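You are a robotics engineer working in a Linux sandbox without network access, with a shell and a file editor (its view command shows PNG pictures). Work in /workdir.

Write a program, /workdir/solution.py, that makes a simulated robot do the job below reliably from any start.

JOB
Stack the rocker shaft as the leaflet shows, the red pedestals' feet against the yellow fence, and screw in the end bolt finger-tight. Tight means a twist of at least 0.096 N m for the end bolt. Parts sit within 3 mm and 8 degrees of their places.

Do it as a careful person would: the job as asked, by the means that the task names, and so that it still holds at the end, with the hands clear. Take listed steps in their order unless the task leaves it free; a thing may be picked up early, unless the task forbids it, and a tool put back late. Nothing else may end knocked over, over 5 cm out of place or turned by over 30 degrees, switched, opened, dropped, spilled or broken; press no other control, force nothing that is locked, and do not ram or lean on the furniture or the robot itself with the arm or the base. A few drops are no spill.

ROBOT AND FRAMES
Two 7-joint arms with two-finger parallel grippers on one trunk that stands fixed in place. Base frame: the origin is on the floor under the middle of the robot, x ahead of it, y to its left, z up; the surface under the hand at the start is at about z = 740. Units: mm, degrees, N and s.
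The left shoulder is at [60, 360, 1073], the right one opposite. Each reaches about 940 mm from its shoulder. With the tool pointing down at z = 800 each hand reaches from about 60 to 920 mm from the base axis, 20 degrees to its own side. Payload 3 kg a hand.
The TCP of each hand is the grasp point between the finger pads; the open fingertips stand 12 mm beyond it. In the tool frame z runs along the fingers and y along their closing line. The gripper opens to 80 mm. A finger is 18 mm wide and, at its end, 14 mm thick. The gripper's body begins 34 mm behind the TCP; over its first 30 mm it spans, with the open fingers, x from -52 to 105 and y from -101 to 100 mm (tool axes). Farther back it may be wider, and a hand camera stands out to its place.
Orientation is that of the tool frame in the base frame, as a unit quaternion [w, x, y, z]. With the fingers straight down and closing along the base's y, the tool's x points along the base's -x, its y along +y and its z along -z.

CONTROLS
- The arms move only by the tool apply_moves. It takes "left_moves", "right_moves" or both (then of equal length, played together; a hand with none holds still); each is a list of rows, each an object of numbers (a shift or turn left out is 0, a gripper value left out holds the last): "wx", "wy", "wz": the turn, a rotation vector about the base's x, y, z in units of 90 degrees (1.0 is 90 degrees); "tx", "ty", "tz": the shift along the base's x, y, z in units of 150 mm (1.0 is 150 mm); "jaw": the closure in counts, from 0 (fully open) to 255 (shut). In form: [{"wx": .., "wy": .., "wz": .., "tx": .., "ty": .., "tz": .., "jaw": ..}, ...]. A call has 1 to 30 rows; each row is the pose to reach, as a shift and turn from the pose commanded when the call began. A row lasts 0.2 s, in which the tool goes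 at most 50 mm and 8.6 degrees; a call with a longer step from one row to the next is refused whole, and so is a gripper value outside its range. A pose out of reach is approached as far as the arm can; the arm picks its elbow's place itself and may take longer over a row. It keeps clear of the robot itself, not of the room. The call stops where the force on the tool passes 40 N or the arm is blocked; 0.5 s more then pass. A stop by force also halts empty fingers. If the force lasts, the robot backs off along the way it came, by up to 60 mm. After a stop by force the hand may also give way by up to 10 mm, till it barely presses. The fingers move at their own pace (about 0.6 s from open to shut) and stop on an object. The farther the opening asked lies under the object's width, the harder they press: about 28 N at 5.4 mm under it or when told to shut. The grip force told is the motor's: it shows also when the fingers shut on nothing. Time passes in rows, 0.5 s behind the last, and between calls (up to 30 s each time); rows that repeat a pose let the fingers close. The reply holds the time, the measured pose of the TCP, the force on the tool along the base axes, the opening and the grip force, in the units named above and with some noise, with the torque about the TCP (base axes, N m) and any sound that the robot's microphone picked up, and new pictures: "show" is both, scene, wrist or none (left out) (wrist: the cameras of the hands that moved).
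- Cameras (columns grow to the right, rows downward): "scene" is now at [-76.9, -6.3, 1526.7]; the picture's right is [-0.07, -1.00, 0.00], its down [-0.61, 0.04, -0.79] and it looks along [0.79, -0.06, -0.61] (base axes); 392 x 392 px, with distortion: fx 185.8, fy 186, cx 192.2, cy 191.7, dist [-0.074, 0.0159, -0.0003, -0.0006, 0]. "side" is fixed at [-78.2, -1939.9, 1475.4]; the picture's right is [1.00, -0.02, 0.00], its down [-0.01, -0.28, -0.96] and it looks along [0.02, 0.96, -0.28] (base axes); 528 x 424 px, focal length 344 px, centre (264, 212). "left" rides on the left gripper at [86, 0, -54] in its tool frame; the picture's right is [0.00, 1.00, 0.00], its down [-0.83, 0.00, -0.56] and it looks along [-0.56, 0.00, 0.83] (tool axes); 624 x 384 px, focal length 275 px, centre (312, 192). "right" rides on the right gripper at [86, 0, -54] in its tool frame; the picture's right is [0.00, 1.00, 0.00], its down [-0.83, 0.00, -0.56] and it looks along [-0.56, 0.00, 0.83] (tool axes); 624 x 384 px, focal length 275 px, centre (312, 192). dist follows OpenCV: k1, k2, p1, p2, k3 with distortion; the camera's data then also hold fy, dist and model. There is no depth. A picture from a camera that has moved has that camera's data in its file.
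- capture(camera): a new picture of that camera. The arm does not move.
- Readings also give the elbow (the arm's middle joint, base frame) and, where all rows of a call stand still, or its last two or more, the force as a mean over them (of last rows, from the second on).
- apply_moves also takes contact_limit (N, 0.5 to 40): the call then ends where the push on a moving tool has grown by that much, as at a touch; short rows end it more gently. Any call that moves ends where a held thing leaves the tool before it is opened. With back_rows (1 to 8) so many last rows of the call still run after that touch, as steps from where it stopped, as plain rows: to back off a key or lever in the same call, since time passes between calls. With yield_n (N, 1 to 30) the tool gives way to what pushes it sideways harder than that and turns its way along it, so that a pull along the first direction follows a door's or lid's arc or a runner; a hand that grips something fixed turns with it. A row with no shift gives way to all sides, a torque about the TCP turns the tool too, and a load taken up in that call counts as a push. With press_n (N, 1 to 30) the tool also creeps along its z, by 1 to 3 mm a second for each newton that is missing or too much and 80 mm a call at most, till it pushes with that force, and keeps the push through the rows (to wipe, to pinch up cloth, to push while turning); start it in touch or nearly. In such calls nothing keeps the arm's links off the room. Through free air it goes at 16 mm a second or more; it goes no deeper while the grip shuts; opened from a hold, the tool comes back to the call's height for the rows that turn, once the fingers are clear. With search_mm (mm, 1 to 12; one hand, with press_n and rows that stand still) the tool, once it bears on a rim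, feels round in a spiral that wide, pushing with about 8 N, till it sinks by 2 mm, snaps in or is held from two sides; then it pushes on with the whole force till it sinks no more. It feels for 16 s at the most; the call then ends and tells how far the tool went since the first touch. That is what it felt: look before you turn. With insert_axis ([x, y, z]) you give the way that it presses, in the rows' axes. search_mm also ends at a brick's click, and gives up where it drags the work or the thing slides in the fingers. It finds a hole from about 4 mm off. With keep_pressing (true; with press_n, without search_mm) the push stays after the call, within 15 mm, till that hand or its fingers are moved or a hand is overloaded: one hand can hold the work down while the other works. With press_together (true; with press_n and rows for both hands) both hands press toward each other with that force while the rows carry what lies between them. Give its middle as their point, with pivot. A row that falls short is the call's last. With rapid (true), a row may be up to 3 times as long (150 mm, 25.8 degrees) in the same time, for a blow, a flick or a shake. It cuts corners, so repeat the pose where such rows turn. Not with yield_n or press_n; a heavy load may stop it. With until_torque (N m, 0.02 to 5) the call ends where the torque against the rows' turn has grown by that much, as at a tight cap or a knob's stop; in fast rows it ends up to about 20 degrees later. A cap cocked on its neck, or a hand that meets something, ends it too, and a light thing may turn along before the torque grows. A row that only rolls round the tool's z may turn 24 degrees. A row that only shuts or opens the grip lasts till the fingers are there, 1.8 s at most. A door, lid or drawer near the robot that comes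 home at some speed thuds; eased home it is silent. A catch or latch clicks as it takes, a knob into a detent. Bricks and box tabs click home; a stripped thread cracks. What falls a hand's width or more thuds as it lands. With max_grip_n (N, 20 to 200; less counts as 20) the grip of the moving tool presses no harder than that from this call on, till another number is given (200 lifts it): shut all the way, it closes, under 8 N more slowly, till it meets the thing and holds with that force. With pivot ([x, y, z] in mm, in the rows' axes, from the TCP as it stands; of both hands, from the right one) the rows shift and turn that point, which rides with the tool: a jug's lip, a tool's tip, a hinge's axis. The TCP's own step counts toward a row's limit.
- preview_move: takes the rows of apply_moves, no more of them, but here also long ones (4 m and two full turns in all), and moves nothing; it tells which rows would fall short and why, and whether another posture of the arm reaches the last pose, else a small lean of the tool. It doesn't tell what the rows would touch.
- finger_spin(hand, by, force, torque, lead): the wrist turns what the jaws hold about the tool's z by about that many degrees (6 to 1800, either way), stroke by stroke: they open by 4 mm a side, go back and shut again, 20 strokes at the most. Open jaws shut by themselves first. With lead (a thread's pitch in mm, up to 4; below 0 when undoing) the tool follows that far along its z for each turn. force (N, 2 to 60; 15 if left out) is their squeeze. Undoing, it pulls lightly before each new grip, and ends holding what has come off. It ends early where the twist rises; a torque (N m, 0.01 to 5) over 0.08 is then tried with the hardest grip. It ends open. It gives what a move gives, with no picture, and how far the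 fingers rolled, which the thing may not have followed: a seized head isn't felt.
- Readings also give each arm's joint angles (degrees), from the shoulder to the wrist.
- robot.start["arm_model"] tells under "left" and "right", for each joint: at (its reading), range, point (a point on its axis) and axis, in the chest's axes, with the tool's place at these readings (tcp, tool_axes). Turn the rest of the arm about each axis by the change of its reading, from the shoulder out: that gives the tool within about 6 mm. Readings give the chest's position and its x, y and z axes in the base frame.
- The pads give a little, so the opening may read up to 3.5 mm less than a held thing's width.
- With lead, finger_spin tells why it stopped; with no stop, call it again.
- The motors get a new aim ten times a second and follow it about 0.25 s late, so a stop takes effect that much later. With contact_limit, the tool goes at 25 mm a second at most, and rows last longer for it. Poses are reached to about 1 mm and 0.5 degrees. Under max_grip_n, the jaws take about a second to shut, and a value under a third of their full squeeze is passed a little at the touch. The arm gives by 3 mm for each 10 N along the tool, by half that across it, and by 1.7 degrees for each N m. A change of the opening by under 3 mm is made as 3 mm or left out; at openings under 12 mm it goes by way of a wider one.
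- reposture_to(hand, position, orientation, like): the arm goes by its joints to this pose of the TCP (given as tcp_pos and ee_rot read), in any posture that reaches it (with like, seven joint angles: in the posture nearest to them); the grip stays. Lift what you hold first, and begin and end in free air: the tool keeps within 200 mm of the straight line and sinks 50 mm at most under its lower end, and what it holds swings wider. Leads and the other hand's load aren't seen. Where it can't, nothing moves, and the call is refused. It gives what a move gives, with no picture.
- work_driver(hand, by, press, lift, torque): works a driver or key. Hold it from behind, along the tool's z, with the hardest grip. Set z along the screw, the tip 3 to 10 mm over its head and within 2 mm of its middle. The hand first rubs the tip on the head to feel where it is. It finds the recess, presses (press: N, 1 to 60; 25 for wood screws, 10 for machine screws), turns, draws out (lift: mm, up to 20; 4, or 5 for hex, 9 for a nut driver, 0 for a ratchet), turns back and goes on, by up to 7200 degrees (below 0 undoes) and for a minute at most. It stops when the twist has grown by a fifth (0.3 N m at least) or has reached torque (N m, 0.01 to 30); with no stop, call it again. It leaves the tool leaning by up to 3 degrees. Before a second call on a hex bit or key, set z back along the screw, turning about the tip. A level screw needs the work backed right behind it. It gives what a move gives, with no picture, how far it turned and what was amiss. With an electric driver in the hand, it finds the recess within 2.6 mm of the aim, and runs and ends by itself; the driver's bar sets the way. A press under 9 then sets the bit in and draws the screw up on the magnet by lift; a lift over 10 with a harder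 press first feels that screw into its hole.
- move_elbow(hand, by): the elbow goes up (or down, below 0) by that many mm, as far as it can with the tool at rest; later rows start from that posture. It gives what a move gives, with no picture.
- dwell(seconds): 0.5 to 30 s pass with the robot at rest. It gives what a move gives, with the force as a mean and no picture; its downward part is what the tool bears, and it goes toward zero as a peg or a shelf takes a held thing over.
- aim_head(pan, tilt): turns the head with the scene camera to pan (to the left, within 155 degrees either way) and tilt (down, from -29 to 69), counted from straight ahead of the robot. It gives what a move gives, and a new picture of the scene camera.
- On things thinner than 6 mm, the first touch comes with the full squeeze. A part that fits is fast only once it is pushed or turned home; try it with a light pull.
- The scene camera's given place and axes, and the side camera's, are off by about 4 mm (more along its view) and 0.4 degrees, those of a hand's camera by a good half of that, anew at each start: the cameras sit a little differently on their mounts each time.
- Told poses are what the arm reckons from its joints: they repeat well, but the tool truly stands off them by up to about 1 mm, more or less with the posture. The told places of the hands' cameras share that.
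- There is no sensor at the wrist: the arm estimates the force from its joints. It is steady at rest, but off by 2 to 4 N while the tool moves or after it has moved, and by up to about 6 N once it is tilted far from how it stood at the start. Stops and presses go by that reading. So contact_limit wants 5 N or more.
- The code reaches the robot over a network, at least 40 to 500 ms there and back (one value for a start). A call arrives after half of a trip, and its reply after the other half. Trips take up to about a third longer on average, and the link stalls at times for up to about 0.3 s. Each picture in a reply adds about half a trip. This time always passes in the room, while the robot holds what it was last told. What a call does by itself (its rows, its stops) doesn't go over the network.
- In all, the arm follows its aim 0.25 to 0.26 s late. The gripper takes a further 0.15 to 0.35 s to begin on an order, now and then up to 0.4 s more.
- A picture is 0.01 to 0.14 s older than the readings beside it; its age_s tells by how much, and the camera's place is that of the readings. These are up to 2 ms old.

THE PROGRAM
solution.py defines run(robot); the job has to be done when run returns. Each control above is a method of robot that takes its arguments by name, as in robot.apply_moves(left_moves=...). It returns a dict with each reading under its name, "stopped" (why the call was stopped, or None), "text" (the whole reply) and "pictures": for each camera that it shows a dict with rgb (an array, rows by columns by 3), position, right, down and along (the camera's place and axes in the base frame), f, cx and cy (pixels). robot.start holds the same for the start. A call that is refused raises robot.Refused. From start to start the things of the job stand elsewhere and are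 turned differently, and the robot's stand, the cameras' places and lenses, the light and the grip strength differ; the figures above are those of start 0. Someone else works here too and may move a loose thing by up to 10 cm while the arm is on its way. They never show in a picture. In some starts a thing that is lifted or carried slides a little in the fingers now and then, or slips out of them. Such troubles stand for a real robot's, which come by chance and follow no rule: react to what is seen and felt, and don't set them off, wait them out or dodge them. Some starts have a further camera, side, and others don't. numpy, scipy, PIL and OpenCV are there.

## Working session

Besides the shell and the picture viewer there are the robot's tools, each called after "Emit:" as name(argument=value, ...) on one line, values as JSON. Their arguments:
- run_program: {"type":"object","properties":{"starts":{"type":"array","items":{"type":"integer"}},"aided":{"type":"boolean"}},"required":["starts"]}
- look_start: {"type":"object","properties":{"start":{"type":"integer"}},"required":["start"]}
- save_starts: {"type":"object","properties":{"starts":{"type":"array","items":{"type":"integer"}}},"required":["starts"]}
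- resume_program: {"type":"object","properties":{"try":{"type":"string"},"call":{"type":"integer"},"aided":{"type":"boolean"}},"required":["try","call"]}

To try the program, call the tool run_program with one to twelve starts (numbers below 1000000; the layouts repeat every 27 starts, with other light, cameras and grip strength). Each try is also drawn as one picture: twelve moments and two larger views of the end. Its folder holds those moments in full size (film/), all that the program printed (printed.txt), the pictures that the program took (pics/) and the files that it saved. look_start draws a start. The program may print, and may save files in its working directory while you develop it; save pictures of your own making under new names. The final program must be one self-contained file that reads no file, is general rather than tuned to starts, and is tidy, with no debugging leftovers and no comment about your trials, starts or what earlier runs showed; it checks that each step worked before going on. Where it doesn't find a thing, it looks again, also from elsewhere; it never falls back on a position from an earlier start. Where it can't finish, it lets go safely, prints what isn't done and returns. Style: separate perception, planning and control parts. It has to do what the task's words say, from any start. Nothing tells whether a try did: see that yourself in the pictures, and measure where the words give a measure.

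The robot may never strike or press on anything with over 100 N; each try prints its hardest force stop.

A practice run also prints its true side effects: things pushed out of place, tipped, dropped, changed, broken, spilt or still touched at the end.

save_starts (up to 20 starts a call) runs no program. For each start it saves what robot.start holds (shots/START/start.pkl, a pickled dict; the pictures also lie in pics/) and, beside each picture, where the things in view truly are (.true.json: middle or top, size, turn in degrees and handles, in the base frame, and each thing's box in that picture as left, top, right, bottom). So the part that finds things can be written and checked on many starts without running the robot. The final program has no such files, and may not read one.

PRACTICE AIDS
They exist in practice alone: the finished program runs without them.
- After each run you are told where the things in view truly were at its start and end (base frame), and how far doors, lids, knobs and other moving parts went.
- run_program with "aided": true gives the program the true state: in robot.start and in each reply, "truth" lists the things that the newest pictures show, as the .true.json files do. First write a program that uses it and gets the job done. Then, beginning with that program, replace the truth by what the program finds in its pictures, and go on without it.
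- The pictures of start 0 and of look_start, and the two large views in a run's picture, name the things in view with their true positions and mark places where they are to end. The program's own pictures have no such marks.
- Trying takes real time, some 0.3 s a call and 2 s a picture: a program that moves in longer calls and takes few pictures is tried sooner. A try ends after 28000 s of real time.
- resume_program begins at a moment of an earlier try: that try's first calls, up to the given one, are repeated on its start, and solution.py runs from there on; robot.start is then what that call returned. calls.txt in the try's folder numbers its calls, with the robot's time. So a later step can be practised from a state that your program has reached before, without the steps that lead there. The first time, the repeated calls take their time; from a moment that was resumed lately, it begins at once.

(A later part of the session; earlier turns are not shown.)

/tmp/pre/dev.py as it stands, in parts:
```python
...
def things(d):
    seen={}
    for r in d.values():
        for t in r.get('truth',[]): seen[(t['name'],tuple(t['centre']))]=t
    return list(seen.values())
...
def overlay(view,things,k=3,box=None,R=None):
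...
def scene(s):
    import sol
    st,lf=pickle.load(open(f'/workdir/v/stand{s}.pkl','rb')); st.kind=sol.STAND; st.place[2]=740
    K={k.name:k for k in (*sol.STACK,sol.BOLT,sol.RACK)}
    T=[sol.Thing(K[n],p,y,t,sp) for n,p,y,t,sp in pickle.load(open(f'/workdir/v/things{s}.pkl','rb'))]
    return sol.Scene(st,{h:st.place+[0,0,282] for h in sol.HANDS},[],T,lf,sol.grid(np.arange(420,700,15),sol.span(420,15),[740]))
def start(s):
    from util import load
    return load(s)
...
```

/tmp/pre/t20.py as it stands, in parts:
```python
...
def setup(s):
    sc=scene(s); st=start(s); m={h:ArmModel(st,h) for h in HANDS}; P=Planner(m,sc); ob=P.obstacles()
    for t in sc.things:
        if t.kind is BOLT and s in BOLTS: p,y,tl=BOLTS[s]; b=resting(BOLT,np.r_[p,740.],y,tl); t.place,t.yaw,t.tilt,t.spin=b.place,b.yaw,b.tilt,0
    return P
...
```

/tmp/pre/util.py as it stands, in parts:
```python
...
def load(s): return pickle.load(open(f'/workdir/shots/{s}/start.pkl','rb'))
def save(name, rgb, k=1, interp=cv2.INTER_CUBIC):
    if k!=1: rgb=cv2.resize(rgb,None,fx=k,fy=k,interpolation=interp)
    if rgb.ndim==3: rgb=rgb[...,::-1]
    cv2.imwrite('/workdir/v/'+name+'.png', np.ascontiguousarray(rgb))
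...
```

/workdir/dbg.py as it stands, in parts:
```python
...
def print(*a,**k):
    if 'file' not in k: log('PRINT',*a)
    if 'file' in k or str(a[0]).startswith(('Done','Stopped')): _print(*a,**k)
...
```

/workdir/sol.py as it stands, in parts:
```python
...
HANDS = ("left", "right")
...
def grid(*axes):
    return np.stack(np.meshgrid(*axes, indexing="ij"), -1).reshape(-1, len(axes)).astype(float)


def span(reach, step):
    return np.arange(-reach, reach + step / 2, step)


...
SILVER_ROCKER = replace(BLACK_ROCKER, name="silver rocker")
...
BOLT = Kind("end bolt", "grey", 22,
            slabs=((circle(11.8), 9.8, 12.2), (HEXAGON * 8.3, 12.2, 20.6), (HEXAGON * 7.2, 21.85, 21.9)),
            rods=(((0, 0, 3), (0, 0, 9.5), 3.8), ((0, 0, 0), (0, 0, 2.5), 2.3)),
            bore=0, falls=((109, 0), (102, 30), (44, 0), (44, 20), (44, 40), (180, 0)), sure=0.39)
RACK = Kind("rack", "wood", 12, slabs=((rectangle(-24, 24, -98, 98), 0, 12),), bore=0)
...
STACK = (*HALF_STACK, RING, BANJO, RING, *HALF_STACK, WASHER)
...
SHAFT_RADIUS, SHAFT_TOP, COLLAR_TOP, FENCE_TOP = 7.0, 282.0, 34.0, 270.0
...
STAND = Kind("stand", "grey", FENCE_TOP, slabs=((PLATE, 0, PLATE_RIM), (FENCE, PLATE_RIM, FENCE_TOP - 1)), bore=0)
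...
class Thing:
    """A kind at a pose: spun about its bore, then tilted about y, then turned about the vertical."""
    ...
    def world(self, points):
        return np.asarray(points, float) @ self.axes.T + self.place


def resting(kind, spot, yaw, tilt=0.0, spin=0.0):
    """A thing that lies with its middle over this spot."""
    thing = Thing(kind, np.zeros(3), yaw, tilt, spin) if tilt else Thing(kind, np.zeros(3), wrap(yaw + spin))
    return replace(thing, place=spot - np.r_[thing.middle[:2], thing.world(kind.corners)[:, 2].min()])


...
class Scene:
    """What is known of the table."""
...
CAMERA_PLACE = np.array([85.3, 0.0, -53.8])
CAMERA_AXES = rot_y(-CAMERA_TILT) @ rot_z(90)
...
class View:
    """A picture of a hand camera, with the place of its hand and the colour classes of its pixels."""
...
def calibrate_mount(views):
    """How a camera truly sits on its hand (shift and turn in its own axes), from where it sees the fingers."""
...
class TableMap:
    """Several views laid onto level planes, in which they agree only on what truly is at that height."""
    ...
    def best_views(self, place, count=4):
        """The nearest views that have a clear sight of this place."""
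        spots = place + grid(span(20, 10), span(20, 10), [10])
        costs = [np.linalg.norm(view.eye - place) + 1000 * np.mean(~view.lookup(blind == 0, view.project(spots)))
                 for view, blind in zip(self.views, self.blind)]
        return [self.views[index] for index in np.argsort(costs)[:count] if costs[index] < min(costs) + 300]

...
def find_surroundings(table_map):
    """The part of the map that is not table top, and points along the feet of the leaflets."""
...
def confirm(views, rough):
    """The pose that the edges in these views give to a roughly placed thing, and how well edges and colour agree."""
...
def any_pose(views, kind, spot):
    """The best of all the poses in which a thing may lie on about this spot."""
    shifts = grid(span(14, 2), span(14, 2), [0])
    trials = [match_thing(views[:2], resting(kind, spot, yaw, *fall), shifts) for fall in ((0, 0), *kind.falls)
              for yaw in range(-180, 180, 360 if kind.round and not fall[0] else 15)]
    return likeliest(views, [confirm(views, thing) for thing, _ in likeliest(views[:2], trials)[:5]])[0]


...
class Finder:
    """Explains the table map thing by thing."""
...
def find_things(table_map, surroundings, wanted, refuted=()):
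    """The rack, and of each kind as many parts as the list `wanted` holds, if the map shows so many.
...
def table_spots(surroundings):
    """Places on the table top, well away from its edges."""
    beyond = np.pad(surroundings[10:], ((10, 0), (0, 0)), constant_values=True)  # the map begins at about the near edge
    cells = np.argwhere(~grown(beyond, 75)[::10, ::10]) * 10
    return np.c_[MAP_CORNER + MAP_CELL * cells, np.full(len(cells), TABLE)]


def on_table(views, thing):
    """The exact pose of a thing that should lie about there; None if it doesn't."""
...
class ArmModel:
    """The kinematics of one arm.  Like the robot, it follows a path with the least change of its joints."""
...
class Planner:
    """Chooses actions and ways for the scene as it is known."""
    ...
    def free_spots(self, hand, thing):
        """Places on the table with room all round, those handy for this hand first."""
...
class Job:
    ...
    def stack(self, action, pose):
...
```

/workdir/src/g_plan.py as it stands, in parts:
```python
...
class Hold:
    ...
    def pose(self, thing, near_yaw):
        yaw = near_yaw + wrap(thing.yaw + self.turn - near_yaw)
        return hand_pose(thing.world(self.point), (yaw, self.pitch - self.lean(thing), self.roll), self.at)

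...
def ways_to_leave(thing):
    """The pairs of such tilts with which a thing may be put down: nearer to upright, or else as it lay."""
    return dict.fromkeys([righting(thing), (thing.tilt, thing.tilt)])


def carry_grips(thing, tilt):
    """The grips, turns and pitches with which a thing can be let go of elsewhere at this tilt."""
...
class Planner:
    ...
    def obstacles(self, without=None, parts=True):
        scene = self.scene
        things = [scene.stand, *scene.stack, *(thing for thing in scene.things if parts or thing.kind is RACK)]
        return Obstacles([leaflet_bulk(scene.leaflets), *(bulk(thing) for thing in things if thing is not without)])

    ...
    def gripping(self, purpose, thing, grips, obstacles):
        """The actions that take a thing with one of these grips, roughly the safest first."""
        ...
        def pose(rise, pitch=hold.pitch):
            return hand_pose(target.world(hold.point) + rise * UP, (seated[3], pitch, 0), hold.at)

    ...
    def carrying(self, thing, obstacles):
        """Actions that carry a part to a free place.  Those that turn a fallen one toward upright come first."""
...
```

View /workdir/v/a.png

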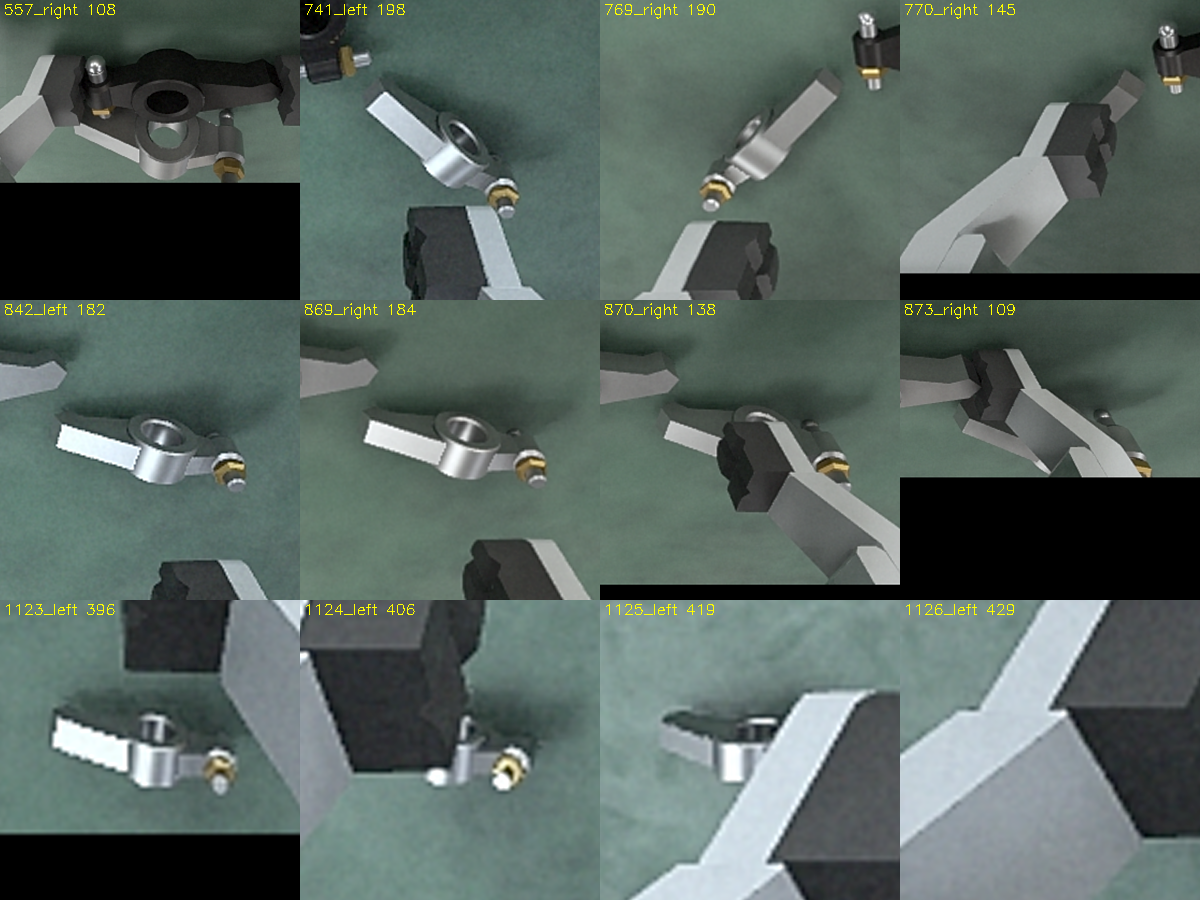

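View /workdir/v/b.png

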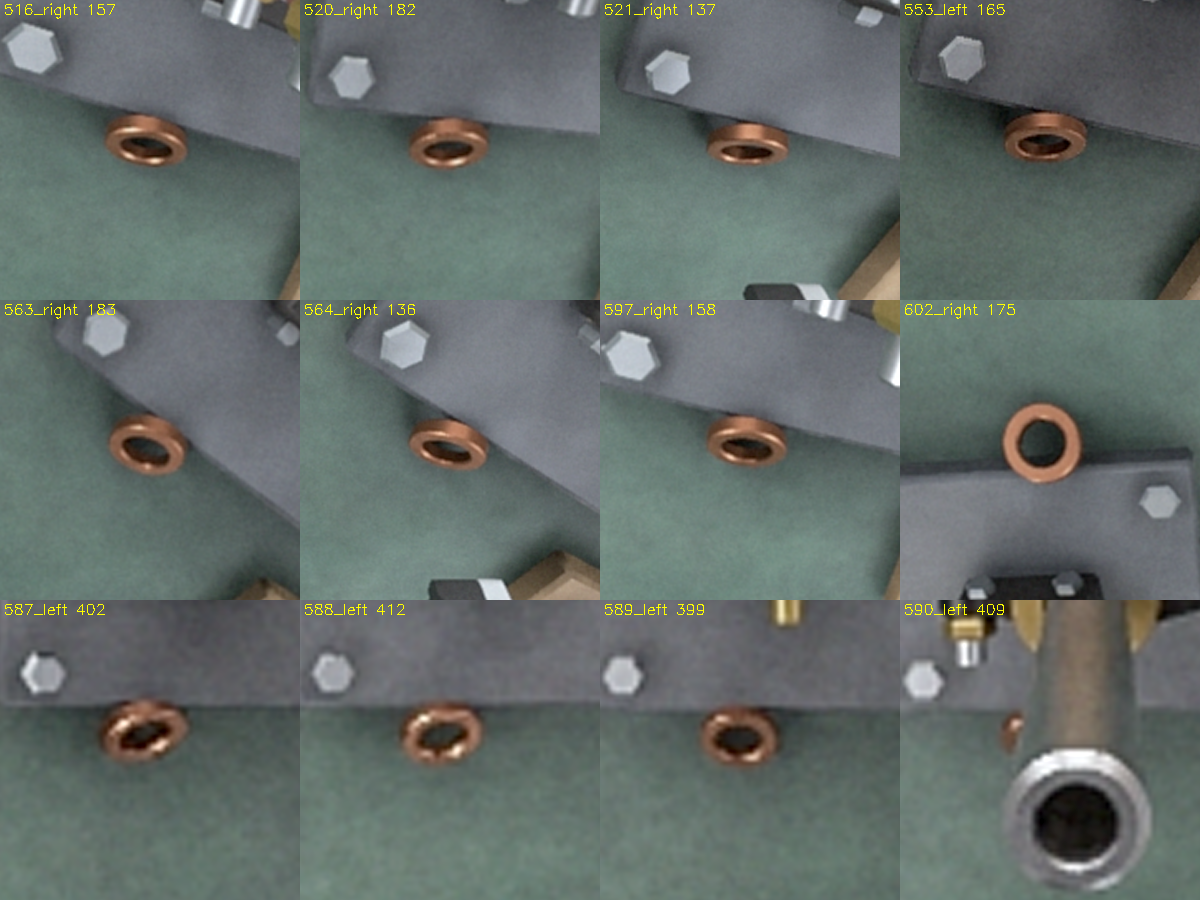

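```bash
cd /workdir; cat > t74.py <<'E'
from t20 import *
import json,re
def view(n,run='044_start323'):
    f=f'runs/{run}/pics/{n}'; j=json.load(open(f+'.json')); return j
print(view('842_left'))
def mk(n=14):
    P=setup(26); sc=P.scene; z=774
    for k in STACK[:n]: sc.stack.append(Thing(k,np.r_[sc.stand.place[:2],z],sc.stand.yaw)); z+=k.height
    sc.things=[t for t in sc.things if t.kind is RACK]; return P
def one(a):
    P=mk(); t0=time.time(); t=resting(SILVER_ROCKER,np.array([486,169,740.]),a[0],90,a[1]); P.scene.things.append(t); ob=P.obstacles(t)
    g=[len(list(islice(P.gripping('carry',t,list(carry_grips(t,tl[1])),ob),2))) for tl in ways_to_leave(t)]
    c=next(P.carrying(t,ob),None)
    return a,t.middle,g,c and (c.hand,c.pose.round(),c.target.tilt),round(time.time()-t0)
if __name__=='__main__':
  with Pool(2) as p:
    for l in p.imap(one,[(y,s) for s in (163,5) for y in (0,180,20,-160)]): print(l,flush=True)
E
OMP_NUM_THREADS=1 timeout 60 python t74.py; grep -n "class View" -A48 src/c_view.py; sed -n 283,296p src/g_plan.py
```

```text
{'position': [598.6, 235.4, 897.9], 'right': [0.0013, -1.0, 0.0008], 'down': [-0.8278, -0.0006, 0.5611], 'along': [-0.5611, -0.0015, -0.8278], 'f': 275.0, 'cx': 312.0, 'cy': 192.0, 'age_s': 0.126}
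((0, 163), array([486.  , 169.  , 752.57]), [2, 2], ('left', array([ 488.,  173.,  756., -180.,   24.,    0.]), 0.0), 1)
((180, 163), array([486.  , 169.  , 752.57]), [2, 2], ('left', array([484., 165., 756.,   0.,  24.,   0.]), 0.0), 1)
((20, 163), array([486.  , 169.  , 752.57]), [2, 2], ('left', array([ 487.,  173.,  756., -160.,   24.,    0.]), 0.0), 1)
((-160, 163), array([486.  , 169.  , 752.57]), [2, 2], ('right', array([485., 165., 756.,  20.,  24.,   0.]), 0.0), 2)
((0, 5), array([486.  , 169.  , 752.51]), [2, 2], ('left', array([ 488.,  164.,  756., -180.,   24.,    0.]), 0.0), 1)
((180, 5), array([486.  , 169.  , 752.51]), [2, 2], ('left', array([484., 174., 756.,   0.,  24.,   0.]), 0.0), 1)
((20, 5), array([486.  , 169.  , 752.51]), [2, 2], ('left', array([ 490.,  165.,  756., -160.,   24.,    0.]), 0.0), 1)
((-160, 5), array([486.  , 169.  , 752.51]), [2, 2], ('right', array([482., 173., 756.,  20.,  24.,   0.]), 0.0), 2)
24:class View:
25-    """A picture of a hand camera, with the place of its hand and the colour classes of its pixels."""
26-
27-    def __init__(self, reply, hand, mount_error):
28-        picture = reply["pictures"][hand]
29-        told = np.stack([picture["right"], picture["down"], picture["along"]], 1)
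30-        self.axes = Rotation.from_matrix(told @ CAMERA_AXES.T).as_matrix()
31-        self.tcp = np.array(reply[hand + "_tcp_pos"], float)
32-        self.opening = reply[hand + "_grip_width"]
33-        self.focal = picture["f"]
34-        self.centre = np.array([picture["cx"], picture["cy"]]) - 0.5
35-        self.mount_error = mount_error
36-        self.rgb = np.asarray(picture["rgb"], np.float32)
37-        self.size = np.array(self.rgb.shape[1::-1])
38-        red, green, blue = np.log(cv2.GaussianBlur(self.rgb, (0, 0), 0.8) + 6).transpose(2, 0, 1)
39-        purple, warm = (red + blue) / 2 - green, (red - blue) / 2
40-        table = (purple < -0.08) & (np.abs(warm + 0.04) < 0.2)
41-        table |= not table.any()
42-        self.purple, self.warm = purple - np.median(purple[table]), warm - np.median(warm[table])
43-        self.light = green - np.median(green[table])
44-
45-    def colour(self, name):
46-        """How far each pixel, from 0 to 1, has this colour; measured against the green of the table."""
47-        purple, warm = self.purple, self.warm
48-        if name == "red":
49-            return ramp(purple, 0.18, 0.32)
50-        if name == "blue":
51-            return ramp(warm, -0.12, -0.3)
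52-        if name == "yellow":
53-            return ramp(warm, 0.16, 0.32) * ramp(purple, 0.1, 0.03)
54-        if name == "brass":
55-            return ramp(warm, 0.14, 0.28) * ramp(purple, 0.26, 0.18)
56-        if name == "copper":
57-            return ramp(warm, 0.16, 0.28) * ramp(purple, 0.05, 0.12) * ramp(purple, 0.31, 0.24)
58-        if name == "wood":
59-            return ramp(warm, 0.16, 0.28) * ramp(purple, 0.0, 0.06) * ramp(purple, 0.35, 0.25)
60-        if name == "grey":
61-            return ramp(purple, 0.04, 0.1) * ramp(np.abs(warm - 0.04), 0.26, 0.16)
62-        return np.maximum(ramp(purple, 0.04, 0.1), ramp(np.abs(warm), 0.14, 0.28))
63-
64-    @cached_property
65-    def clear(self):
66-        """The pixels that no finger covers."""
67-        return self.finger_mask() == 0
68-
69-    @cached_property
70-    def contrast(self):
71-        """Channels in which a step tells an edge: lightness, and with more weight the hue."""
72-        return np.dstack([self.light, 2.5 * self.purple, 1.5 * self.warm]).astype(np.float32)
        return best

    def visit(self, purpose, hand, thing, hold, obstacles, least=-0.01, entry=FROM_ABOVE):
        """The action that brings the hand to this hold, or None if there is no way."""
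        model, pose = self.models[hand], hold.pose(thing, MIDDLE_YAW[hand])
        stops = [*(moved(pose, shift) for shift in entry), pose]
        if model.stretched(pose)[0] < -2 or any(np.abs(pose - other).max() < 5 for other in self.failed):
            return None
        if min(obstacles.hand_room(hand, stop, hold.opening) for stop in stops) < least:
            return None
        load = None if purpose == "drag" else (bulk(thing) - pose[:3]) @ tool_axes(*pose[3:])
        for way in self.ways_up(hand, stops[0]):
            above = obstacles.trace(model, self.joints[hand], way[::-1], hold.opening, load, least)
            if above:
```

```bash
cd /workdir; cat > t75.py <<'E'
from dev import *
from sol import *
import sol,json,re,sys,time
cv2.setNumThreads(1)
def pics(run): return sorted(glob.glob(f'runs/{run}/pics/*t.png'),key=lambda f:int(re.findall(r'(\d+)_\w+\.png',f)[0]))
ME={h:np.zeros(6) for h in HANDS}
def load(f,opening):
    j=json.load(open(f[:-3]+'json')); h=f.split('_')[-1][:-4]; j['rgb']=cv2.imread(f)[...,::-1]
    axes=np.stack([j['right'],j['down'],j['along']],1)@CAMERA_AXES.T
    return View({'pictures':{h:j},h+'_tcp_pos':j['position']-axes@CAMERA_PLACE,h+'_grip_width':opening},h,ME[h])
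def survey(run,s,n,last,sx):
    F=pics(run); i=[k for k,f in enumerate(F) if f'/{last}_' in f][0]; F=F[i-9:i+1]; print([f.split('/')[-1] for f in F])
    V=[load(f,o) for f,o in zip(F,(80,14,45,80,80)*2)]
    for k in (0,5): V[k].mount_error[:]=calibrate_mount(V[k:k+3])
    st=Thing(STAND,np.array([*sx,740.]),0.); z=774; stack=[]
    for k in STACK[:n]: stack.append(Thing(k,np.r_[st.place[:2],z],0.)); z+=k.height
    M=TableMap(V,st,z-774); sur,lf=find_surroundings(M)
    sc=Scene(st,{h:st.world([0,0,SHAFT_TOP]) for h in HANDS},stack); sc.leaflets=lf; sc.spots=table_spots(sur); sc.things=find_things(M,sur,[*STACK[n:],BOLT])
    for t in sc.things: print(t.kind.name,t.middle,round(t.yaw),t.tilt,t.spin,t.floor)
    print('spots',len(sc.spots),sc.spots.min(0),sc.spots.max(0),'leaflets',lf.min(0),lf.max(0),flush=True)
    s0=start(s); return Planner({h:ArmModel(s0,h) for h in HANDS},sc),V,M,sur
if __name__=='__main__':
    P,V,M,sur=survey('044_start323',26,14,1126,(710,-100))
    pickle.dump((P.scene.leaflets,P.scene.spots,sur),open('v/s323.pkl','wb'))
    for t in P.scene.parts:
        if t.kind is SILVER_ROCKER:
            ob=P.obstacles(t); print([len(list(islice(P.gripping('carry',t,list(carry_grips(t,tl[1])),ob),2))) for tl in ways_to_leave(t)],P.free_spots('left',t),flush=True)
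            c=next(P.carrying(t,ob),None); print(c and c.pose)
E
OMP_NUM_THREADS=1 timeout 50 python t75.py; ls runs/044_start323/pics/*.png | sed 's/.*\///;s/.png//' | sort -n | tail -150 | tr '\n' ' '
```

```text
649_right 650_right 651_right 652_right 653_right 661_left 662_left 665_left 667_left 677_left 678_left 679_left 684_left 696_right 697_right 700_right 702_right 713_right 725_left 726_left 741_left 748_left 749_left 750_left 751_left 752_left 758_right 759_right 760_right 761_right 762_right 769_right 770_right 773_right 777_right 787_right 794_right 795_right 798_right 800_right 810_right 823_left 824_left 842_left 848_left 849_left 850_left 851_left 852_left 858_right 859_right 860_right 861_right 862_right 869_right 870_right 873_right 875_right 885_right 886_right 893_right 900_right 901_right 912_right 922_right 923_right 926_right 928_right 938_right 952_right 953_right 954_right 955_right 956_right 963_left 964_left 965_left 966_left 967_left 975_right 985_right 986_right 987_right 988_right 989_right 995_left 996_left 997_left 998_left 1000_left 1006_left 1007_left 1008_left 1009_left 1010_left 1016_right 1017_right 1018_right 1019_right 1020_right 1029_right 1030_right 1031_right 1032_right 1033_right 1040_left 1041_left 1042_left 1043_left 1044_left 1050_left 1051_left 1052_left 1053_left 1054_left 1060_right 1061_right 1062_right 1063_right 1064_right 1070_right 1071_right 1072_right 1073_right 1074_right 1081_left 1082_left 1083_left 1084_left 1085_left 1091_left 1092_left 1093_left 1094_left 1095_left 1101_right 1102_right 1103_right 1104_right 1105_right 1111_right 1112_right 1113_right 1114_right 1115_right 1121_left 1123_left 1124_left 1125_left 1126_left 
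```

```bash
cd /workdir; export OMP_NUM_THREADS=1; cat > t76.py <<'E'
from t75 import *
import faulthandler; faulthandler.dump_traceback_later(55,exit=True)
F={f.split('/')[-1].split('_')[0]:f for f in pics('044_start323')}
for ns in (('769','770'),('842',),('869','870')):
    V=[load(F[n],o) for n,o in zip(ns,(80,80))]
    t,s=any_pose(V,SILVER_ROCKER,np.array([486,169,740.])); print(ns,t.middle,t.yaw,t.tilt,t.spin,s,t.floor,flush=True)
    f=on_table(V,t); print('   ',f and (f.middle,f.yaw,f.tilt,f.spin,f.floor),flush=True)
E
(python -u t76.py > v/o1.txt 2>&1 & timeout 60 python -u -X faulthandler -c "
import faulthandler; faulthandler.dump_traceback_later(55,exit=True)
exec(open('t75.py').read())" > v/o2.txt 2>&1; wait); cat v/o1.txt v/o2.txt | cut -c1-200
```

```text
('769', '770') [487.54 173.73 752.51] -186.0 90 5 0.2457248300639594 740
    None
('842',) [486.04 165.73 752.51] -186.0 90 5 0.4397562488841961 740
    (array([485.63, 165.97, 752.51]), np.float64(-187.5091649424277), 90, np.float64(5.00000099181381), 740)
('869', '870') [487.56 164.41 752.51] -187.5 90 5 0.2847001678904884 740
    None
['1111_right.png', '1112_right.png', '1113_right.png', '1114_right.png', '1115_right.png', '1121_left.png', '1123_left.png', '1124_left.png', '1125_left.png', '1126_left.png']
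Timeout (0:00:55)!
Thread 0x00007f94de6b1780 (most recent call first):
  File "/workdir/sol.py", line 519 in hidden
  File "/workdir/sol.py", line 551 in visible_edges
  File "/workdir/sol.py", line 561 in match_thing
  File "/workdir/sol.py", line 775 in confirm
  File "/workdir/sol.py", line 792 in any_pose
  File "/workdir/sol.py", line 853 in try_plate
  File "/workdir/sol.py", line 845 in collect_fallen
  File "/workdir/sol.py", line 897 in find_things
  File "<string>", line 18 in survey
  File "<string>", line 23 in <module>
  File "<string>", line 3 in <module>
```

```bash
cd /workdir; export OMP_NUM_THREADS=1; cat > t76.py <<'E'
from t75 import *
A=pics('044_start323'); F={f.split('/')[-1].split('_')[0]:f for f in A}
for ns in (('848','849','850'),('858','859','860')):
    V=[load(F[n],o) for n,o in zip(ns,(80,14,45))]; V[0].mount_error[:]=calibrate_mount(V)
V=[load(F['842'],80),load(F['869'],40),load(F['1123'],14)]
R=[]
for tilt in (60,70,80,90,100,110):
  for spin in (-15,-5,5,15,25):
    t,s=confirm(V[:2],resting(SILVER_ROCKER,np.array([486,166,740.]),-187,tilt,spin)); R.append((s,t))
R.sort(key=lambda r:-r[0])
for s,t in R[:6]: print(round(s,2),t.middle,round(t.yaw),t.tilt,t.spin)
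t0,s=confirm(V[:2],resting(SILVER_ROCKER,np.array([486,166,740.]),-187,90,5)); print('model',s)
save('a',np.vstack([np.hstack([overlay(v,[t],3,R=(70,50)) for v in V]) for t in (R[0][1],t0)]))
for n,o in (('869',40),('870',40),('769',40),('770',40)):
    t,s=any_pose([load(F[n],o)],SILVER_ROCKER,np.array([486,166,740.])); print(n,t.middle,t.yaw,t.tilt,t.spin,s)
E
timeout 60 python -u t76.py
```

```text
0.41 [485.5  165.   752.51] -187 90 5
0.39 [488.63 167.72 756.21] -193 90 -5
0.39 [485.15 163.78 761.56] -194 60 25
0.39 [485.19 169.93 758.09] -196 60 -15
0.38 [482.19 162.93 757.19] -196 60 15
0.36 [479.29 164.73 753.93] -199 60 5
model 0.4124682360286865
869 [485.56 165.91 752.51] -187.5 90 5 0.44190216245588215
870 [479.09 162.38 752.57] 129.0 90 163 0.2843999480877985
769 [485.04 168.23 752.51] -186.0 90 5 0.3959374231802682
770 [480.09 167.4  752.57] -171.0 90 163 0.27950457620337593
```

View /workdir/v/a.png

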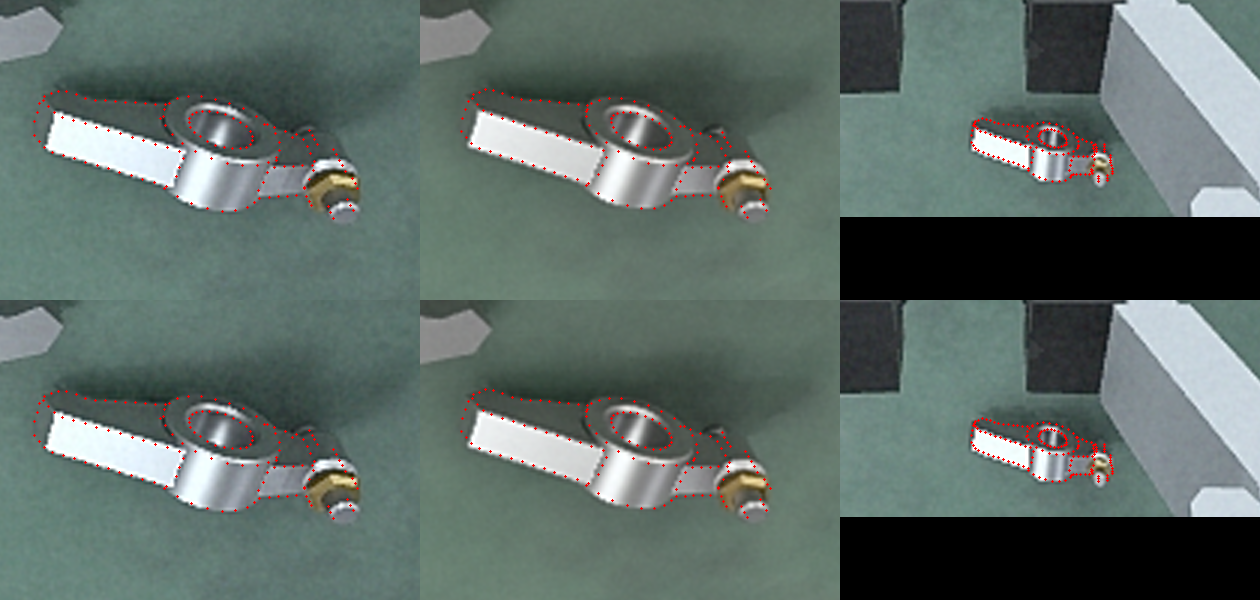

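```bash
cd /workdir; export OMP_NUM_THREADS=1; cat > t77.py <<'E'
from t75 import *
mode=sys.argv[1]
_tp=Finder.try_plate; _kb=Finder.keep_best
def tp(self,kind):
    if mode=='off': return []
    R=[]
    for spot in self.map.stand.world([s for s in grid(span(50,25),span(50,25),[10]) if np.abs(s).max()==50]):
        t,s=any_pose(self.map.best_views(spot),kind,spot); print('  plate',kind.name,t.middle,t.tilt,round(s,2),flush=True); R.append((t,s))
    return R
def kb(self,trials,count,least):
    for t,s in trials: print('  trial',t.kind.name,t.middle,t.tilt,t.spin,round(s,2))
    return _kb(self,trials,count,least)
Finder.try_plate=tp; Finder.keep_best=kb
P,V,M,sur=survey('044_start323',26,14,1126,(710,-100))
for t in P.scene.parts:
    if t.kind is SILVER_ROCKER:
        c=next(P.carrying(t,P.obstacles(t)),None); print(c and c.pose)
E
(timeout 100 python -u t77.py on > v/o1.txt 2>&1 & timeout 45 python -u t77.py off > v/o2.txt 2>&1); cat v/o2.txt v/o1.txt | cut -c1-200
```

```text
['1111_right.png', '1112_right.png', '1113_right.png', '1114_right.png', '1115_right.png', '1121_left.png', '1123_left.png', '1124_left.png', '1125_left.png', '1126_left.png']
  trial red pedestal [ 727.  -327.5  749. ] 0.0 0.0 0.82
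  trial rack [ 604.  -298.5  746. ] 0.0 0.0 0.75
  trial rack [ 604.5 -250.   746. ] 0.0 0.0 0.48
  trial black rocker [834.5 135.5 747. ] 0.0 0.0 0.62
  trial end bolt [ 547.  -395.5  751. ] 0.0 0.0 0.5
  trial black rocker [ 580.96 -318.77  766.57] 90 163 0.4
  trial black rocker [ 580.88 -347.54  766.51] 90 5 0.4
  trial black rocker [ 607.18 -203.    766.57] 90 163 0.37
  trial black rocker [484.98 164.45 752.57] 90 163 0.63
  trial black rocker [492.44 181.41 752.51] 90 5 0.36
  trial black rocker [486.41 169.64 752.57] 90 163 0.35
red pedestal [ 727.  -327.5  749. ] -153 0.0 0.0 740
rack [ 604.  -298.5  746. ] 0 0.0 0.0 740
black washer [ 605.  -322.5  766. ] 0 0.0 0.0 764
black rocker [834.5 135.5 747. ] 12 0.0 0.0 740
end bolt [ 547.  -395.5  751. ] -9 0.0 0.0 740
silver rocker [484.98 164.45 752.57] -4 90 163 740
spots 1895 [ 405. -660.  740.] [870. 420. 740.] leaflets [ 798.  -637.5] [972. 501.]
[487.73 168.11 755.83 175.5   24.2    0.  ]
['1111_right.png', '1112_right.png', '1113_right.png', '1114_right.png', '1115_right.png', '1121_left.png', '1123_left.png', '1124_left.png', '1125_left.png', '1126_left.png']
  trial red pedestal [ 727.  -327.5  749. ] 0.0 0.0 0.82
  trial rack [ 604.  -298.5  746. ] 0.0 0.0 0.75
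  trial rack [ 604.5 -250.   746. ] 0.0 0.0 0.48
  trial black rocker [834.5 135.5 747. ] 0.0 0.0 0.62
  trial end bolt [ 547.  -395.5  751. ] 0.0 0.0 0.5
  plate black rocker [ 646.   -132.5   762.57] 90 0.16
  plate black rocker [ 646.52 -109.95  762.57] 90 0.19
  plate black rocker [646.51 -85.63 762.57] 90 0.2
```

```bash
cd /workdir; export OMP_NUM_THREADS=1; cat > t78.py <<'E'
from t75 import *
for f in pics(sys.argv[1]):
    n=int(re.findall(r'(\d+)_\w+\.png',f)[0])
    j=json.load(open(f[:-3]+'json')); axes=np.stack([j['right'],j['down'],j['along']],1)@CAMERA_AXES.T; p=j['position']-axes@CAMERA_PLACE
    if n>=int(sys.argv[2]) and n<1010:
        print(f"{n}{f.split('_')[-1][0]}",'S' if p[2]>1070 else f'{p.round().astype(int).tolist()} p{np.degrees(np.arccos(-axes[2,2])):.0f}',end='; ')
E
python t78.py 044_start323 330; echo; cat v/o1.txt | tail -n +10
```

```text
336r [831, -185, 857] p10; 347r [519, -199, 1058] p35; 348r [688, -199, 1057] p34; 349r [659, -59, 1067] p34; 350r [639, -97, 1060] p25; 351r [699, -97, 1060] p25; 357l [518, 200, 1058] p34; 358l [688, 200, 1058] p34; 359l [658, 60, 1068] p34; 360l [639, -98, 1061] p25; 361l [699, -98, 1060] p25; 369r [777, -196, 845] p0; 370r [776, -197, 790] p0; 380r [493, -149, 846] pnan; 392r [782, -150, 887] p24; 405r [749, -151, 886] p59; 406r [749, -151, 831] p59; 412r [519, -199, 1057] p34; 413r [689, -200, 1057] p34; 414r [659, -59, 1067] p34; 416r [640, -97, 1060] p25; 417r [700, -97, 1060] p25; 423l [518, 200, 1057] p34; 424l [689, 200, 1057] p34; 425l [659, 60, 1067] p34; 426l [639, -98, 1060] p25; 427l [699, -97, 1059] p25; 434l [667, 156, 843] p0; 435l [667, 155, 788] p0; 450l [510, 240, 844] pnan; 456l [518, 200, 1058] p34; 457l [688, 201, 1058] p34; 459l [659, 61, 1068] p34; 460l [639, -98, 1060] p25;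 461l [700, -98, 1060] p25; 467r [519, -199, 1058] p34; 468r [689, -199, 1057] p34; 469r [659, -59, 1067] p34; 470r [640, -97, 1059] p25; 471r [699, -97, 1060] p25; 478r [502, 239, 844] pnan; 479r [503, 238, 789] p0; 482r [503, 238, 754] pnan; 484r [634, -100, 1063] p34; 494r [646, -105, 864] p75; 502r [498, -153, 847] pnan; 503r [497, -152, 793] pnan; 507r [498, -151, 758] p0; 510r [634, -99, 1062] p34; 520r [663, -99, 879] p84; 532l [606, -65, 843] pnan; 533l [606, -66, 788] pnan; 544l [513, 160, 844] p1; 553r [514, 161, 844] p0; 554r [514, 162, 789] p1; 557r [514, 161, 754] pnan; 559r [634, -99, 1062] p34; 569r [645, -103, 897] p75; 580r [604, -224, 862] pnan; 581r [604, -224, 807] p1; 584r [604, -224, 772] p1; 586r [634, -99, 1061] p34; 596r [643, -99, 913] p75; 606r [587, -463, 843] pnan; 607r [587, -463, 788] pnan; 618r [509, -164, 844] p0; 630l [508, -166, 845] p15; 631l [509, -167, 790] p15; 634l [510, -167, 755] p15; 636l [508, -165, 894] p15; 639l [519, 200, 1057] p34; 640l [689, 200, 1058] p34; 641l [659, 60, 1067] p34; 642l [640, -97, 1060] p25; 643l [700, -97, 1060] p25; 649r [519, -199, 1058] p34; 650r [690, -200, 1058] p34; 651r [660, -59, 1068] p34; 652r [640, -97, 1060] p25; 653r [700, -97, 1060] p25; 661l [505, -161, 845] p15; 662l [506, -160, 790] p15; 665l [506, -160, 754] p15; 667l [633, -100, 1061] p34; 677l [639, -95, 919] p75; 678l [638, -110, 909] p82; 679l [652, -106, 905] p82; 684l [637, -110, 909] p82; 696r [605, -273, 861] p0; 697r [605, -274, 806] pnan; 700r [605, -274, 772] p0; 702r [634, -98, 1062] p34; 713r [643, -99, 929] p75; 725l [672, 6, 844] pnan; 726l [672, 6, 788] pnan; 741l [509, 240, 844] pnan; 748l [519, 200, 1058] p34; 749l [689, 200, 1057] p34; 750l [659, 60, 1068] p34; 751l [640, -95, 1060] p25; 752l [699, -95, 1060] p25; 758r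 [519, -200, 1057] p34; 759r [690, -200, 1057] p34; 760r [659, -60, 1067] p34; 761r [640, -98, 1059] p25; 762r [700, -98, 1060] p25; 769r [510, 249, 844] pnan; 770r [508, 249, 789] p0; 773r [508, 249, 753] p0; 777r [633, -99, 1062] p34; 787r [646, -104, 930] p75; 794r [729, -379, 848] p0; 795r [728, -380, 794] pnan; 798r [728, -380, 757] pnan; 800r [634, -99, 1061] p34; 810r [663, -99, 966] p84; 823l [767, 114, 843] pnan; 824l [767, 113, 788] pnan; 842l [513, 235, 844] pnan; 848l [519, 201, 1058] p34; 849l [690, 201, 1057] p34; 850l [659, 61, 1068] p34; 851l [640, -96, 1060] p25; 852l [700, -95, 1060] p25; 858r [519, -199, 1058] p34; 859r [689, -199, 1057] p34; 860r [659, -58, 1068] p34; 861r [640, -97, 1060] p25; 862r [700, -97, 1060] p25; 869r [515, 238, 844] pnan; 870r [516, 236, 788] pnan; 873r [516, 236, 753] pnan; 875r [634, -99, 1062] p34; 885r [646, -103, 962] p75; 886r [645, -113, 927] p68; 893r [830, -181, 845] p15; 900r [829, -181, 846] p20; 901r [828, -181, 791] p20; 912r [507, -165, 845] p20; 922r [510, -165, 845] pnan; 923r [511, -165, 790] pnan; 926r [511, -166, 755] p0; 928r [634, -99, 1062] p34; 938r [644, -99, 980] p75; 952r [519, -199, 1058] p34; 953r [689, -200, 1058] p34; 954r [659, -59, 1068] p34; 955r [640, -99, 1061] p25; 956r [700, -100, 1061] p25; 963l [519, 200, 1058] p34; 964l [689, 199, 1059] p35; 965l [658, 59, 1069] p35; 966l [639, -98, 1061] p25; 967l [699, -98, 1061] p25; 975r [749, -121, 1060] p79; 985r [519, -200, 1057] p34; 986r [689, -200, 1057] p34; 987r [659, -59, 1067] p34; 988r [642, -99, 1060] p25; 989r [702, -100, 1059] p25; 995l [519, 201, 1057] p34; 996l [690, 200, 1057] p34; 997l [659, 61, 1068] p34; 998l [640, -97, 1060] p25; 1000l [700, -97, 1060] p25; 1006l [519, 200, 1058] p34; 1007l [689, 200, 1058] p34; 1008l [659, 60,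 1068] p34; 1009l [639, -97, 1061] p25; 
  plate black rocker [646.5  -69.   762.57] 90 0.15
  plate black rocker [646.5  -69.   762.57] 90 0.15
  plate black rocker [ 702.18 -154.5   762.57] 90 0.26
  plate black rocker [674.37 -43.69 762.51] 90 0.19
  plate black rocker [ 704.18 -154.5   762.57] 90 0.39
  plate black rocker [725.05 -35.52 762.57] 90 0.18
/workdir/t78.py:6: RuntimeWarning: invalid value encountered in arccos
  print(f"{n}{f.split('_')[-1][0]}",'S' if p[2]>1070 else f'{p.round().astype(int).tolist()} p{np.degrees(np.arccos(-axes[2,2])):.0f}',end='; ')
```

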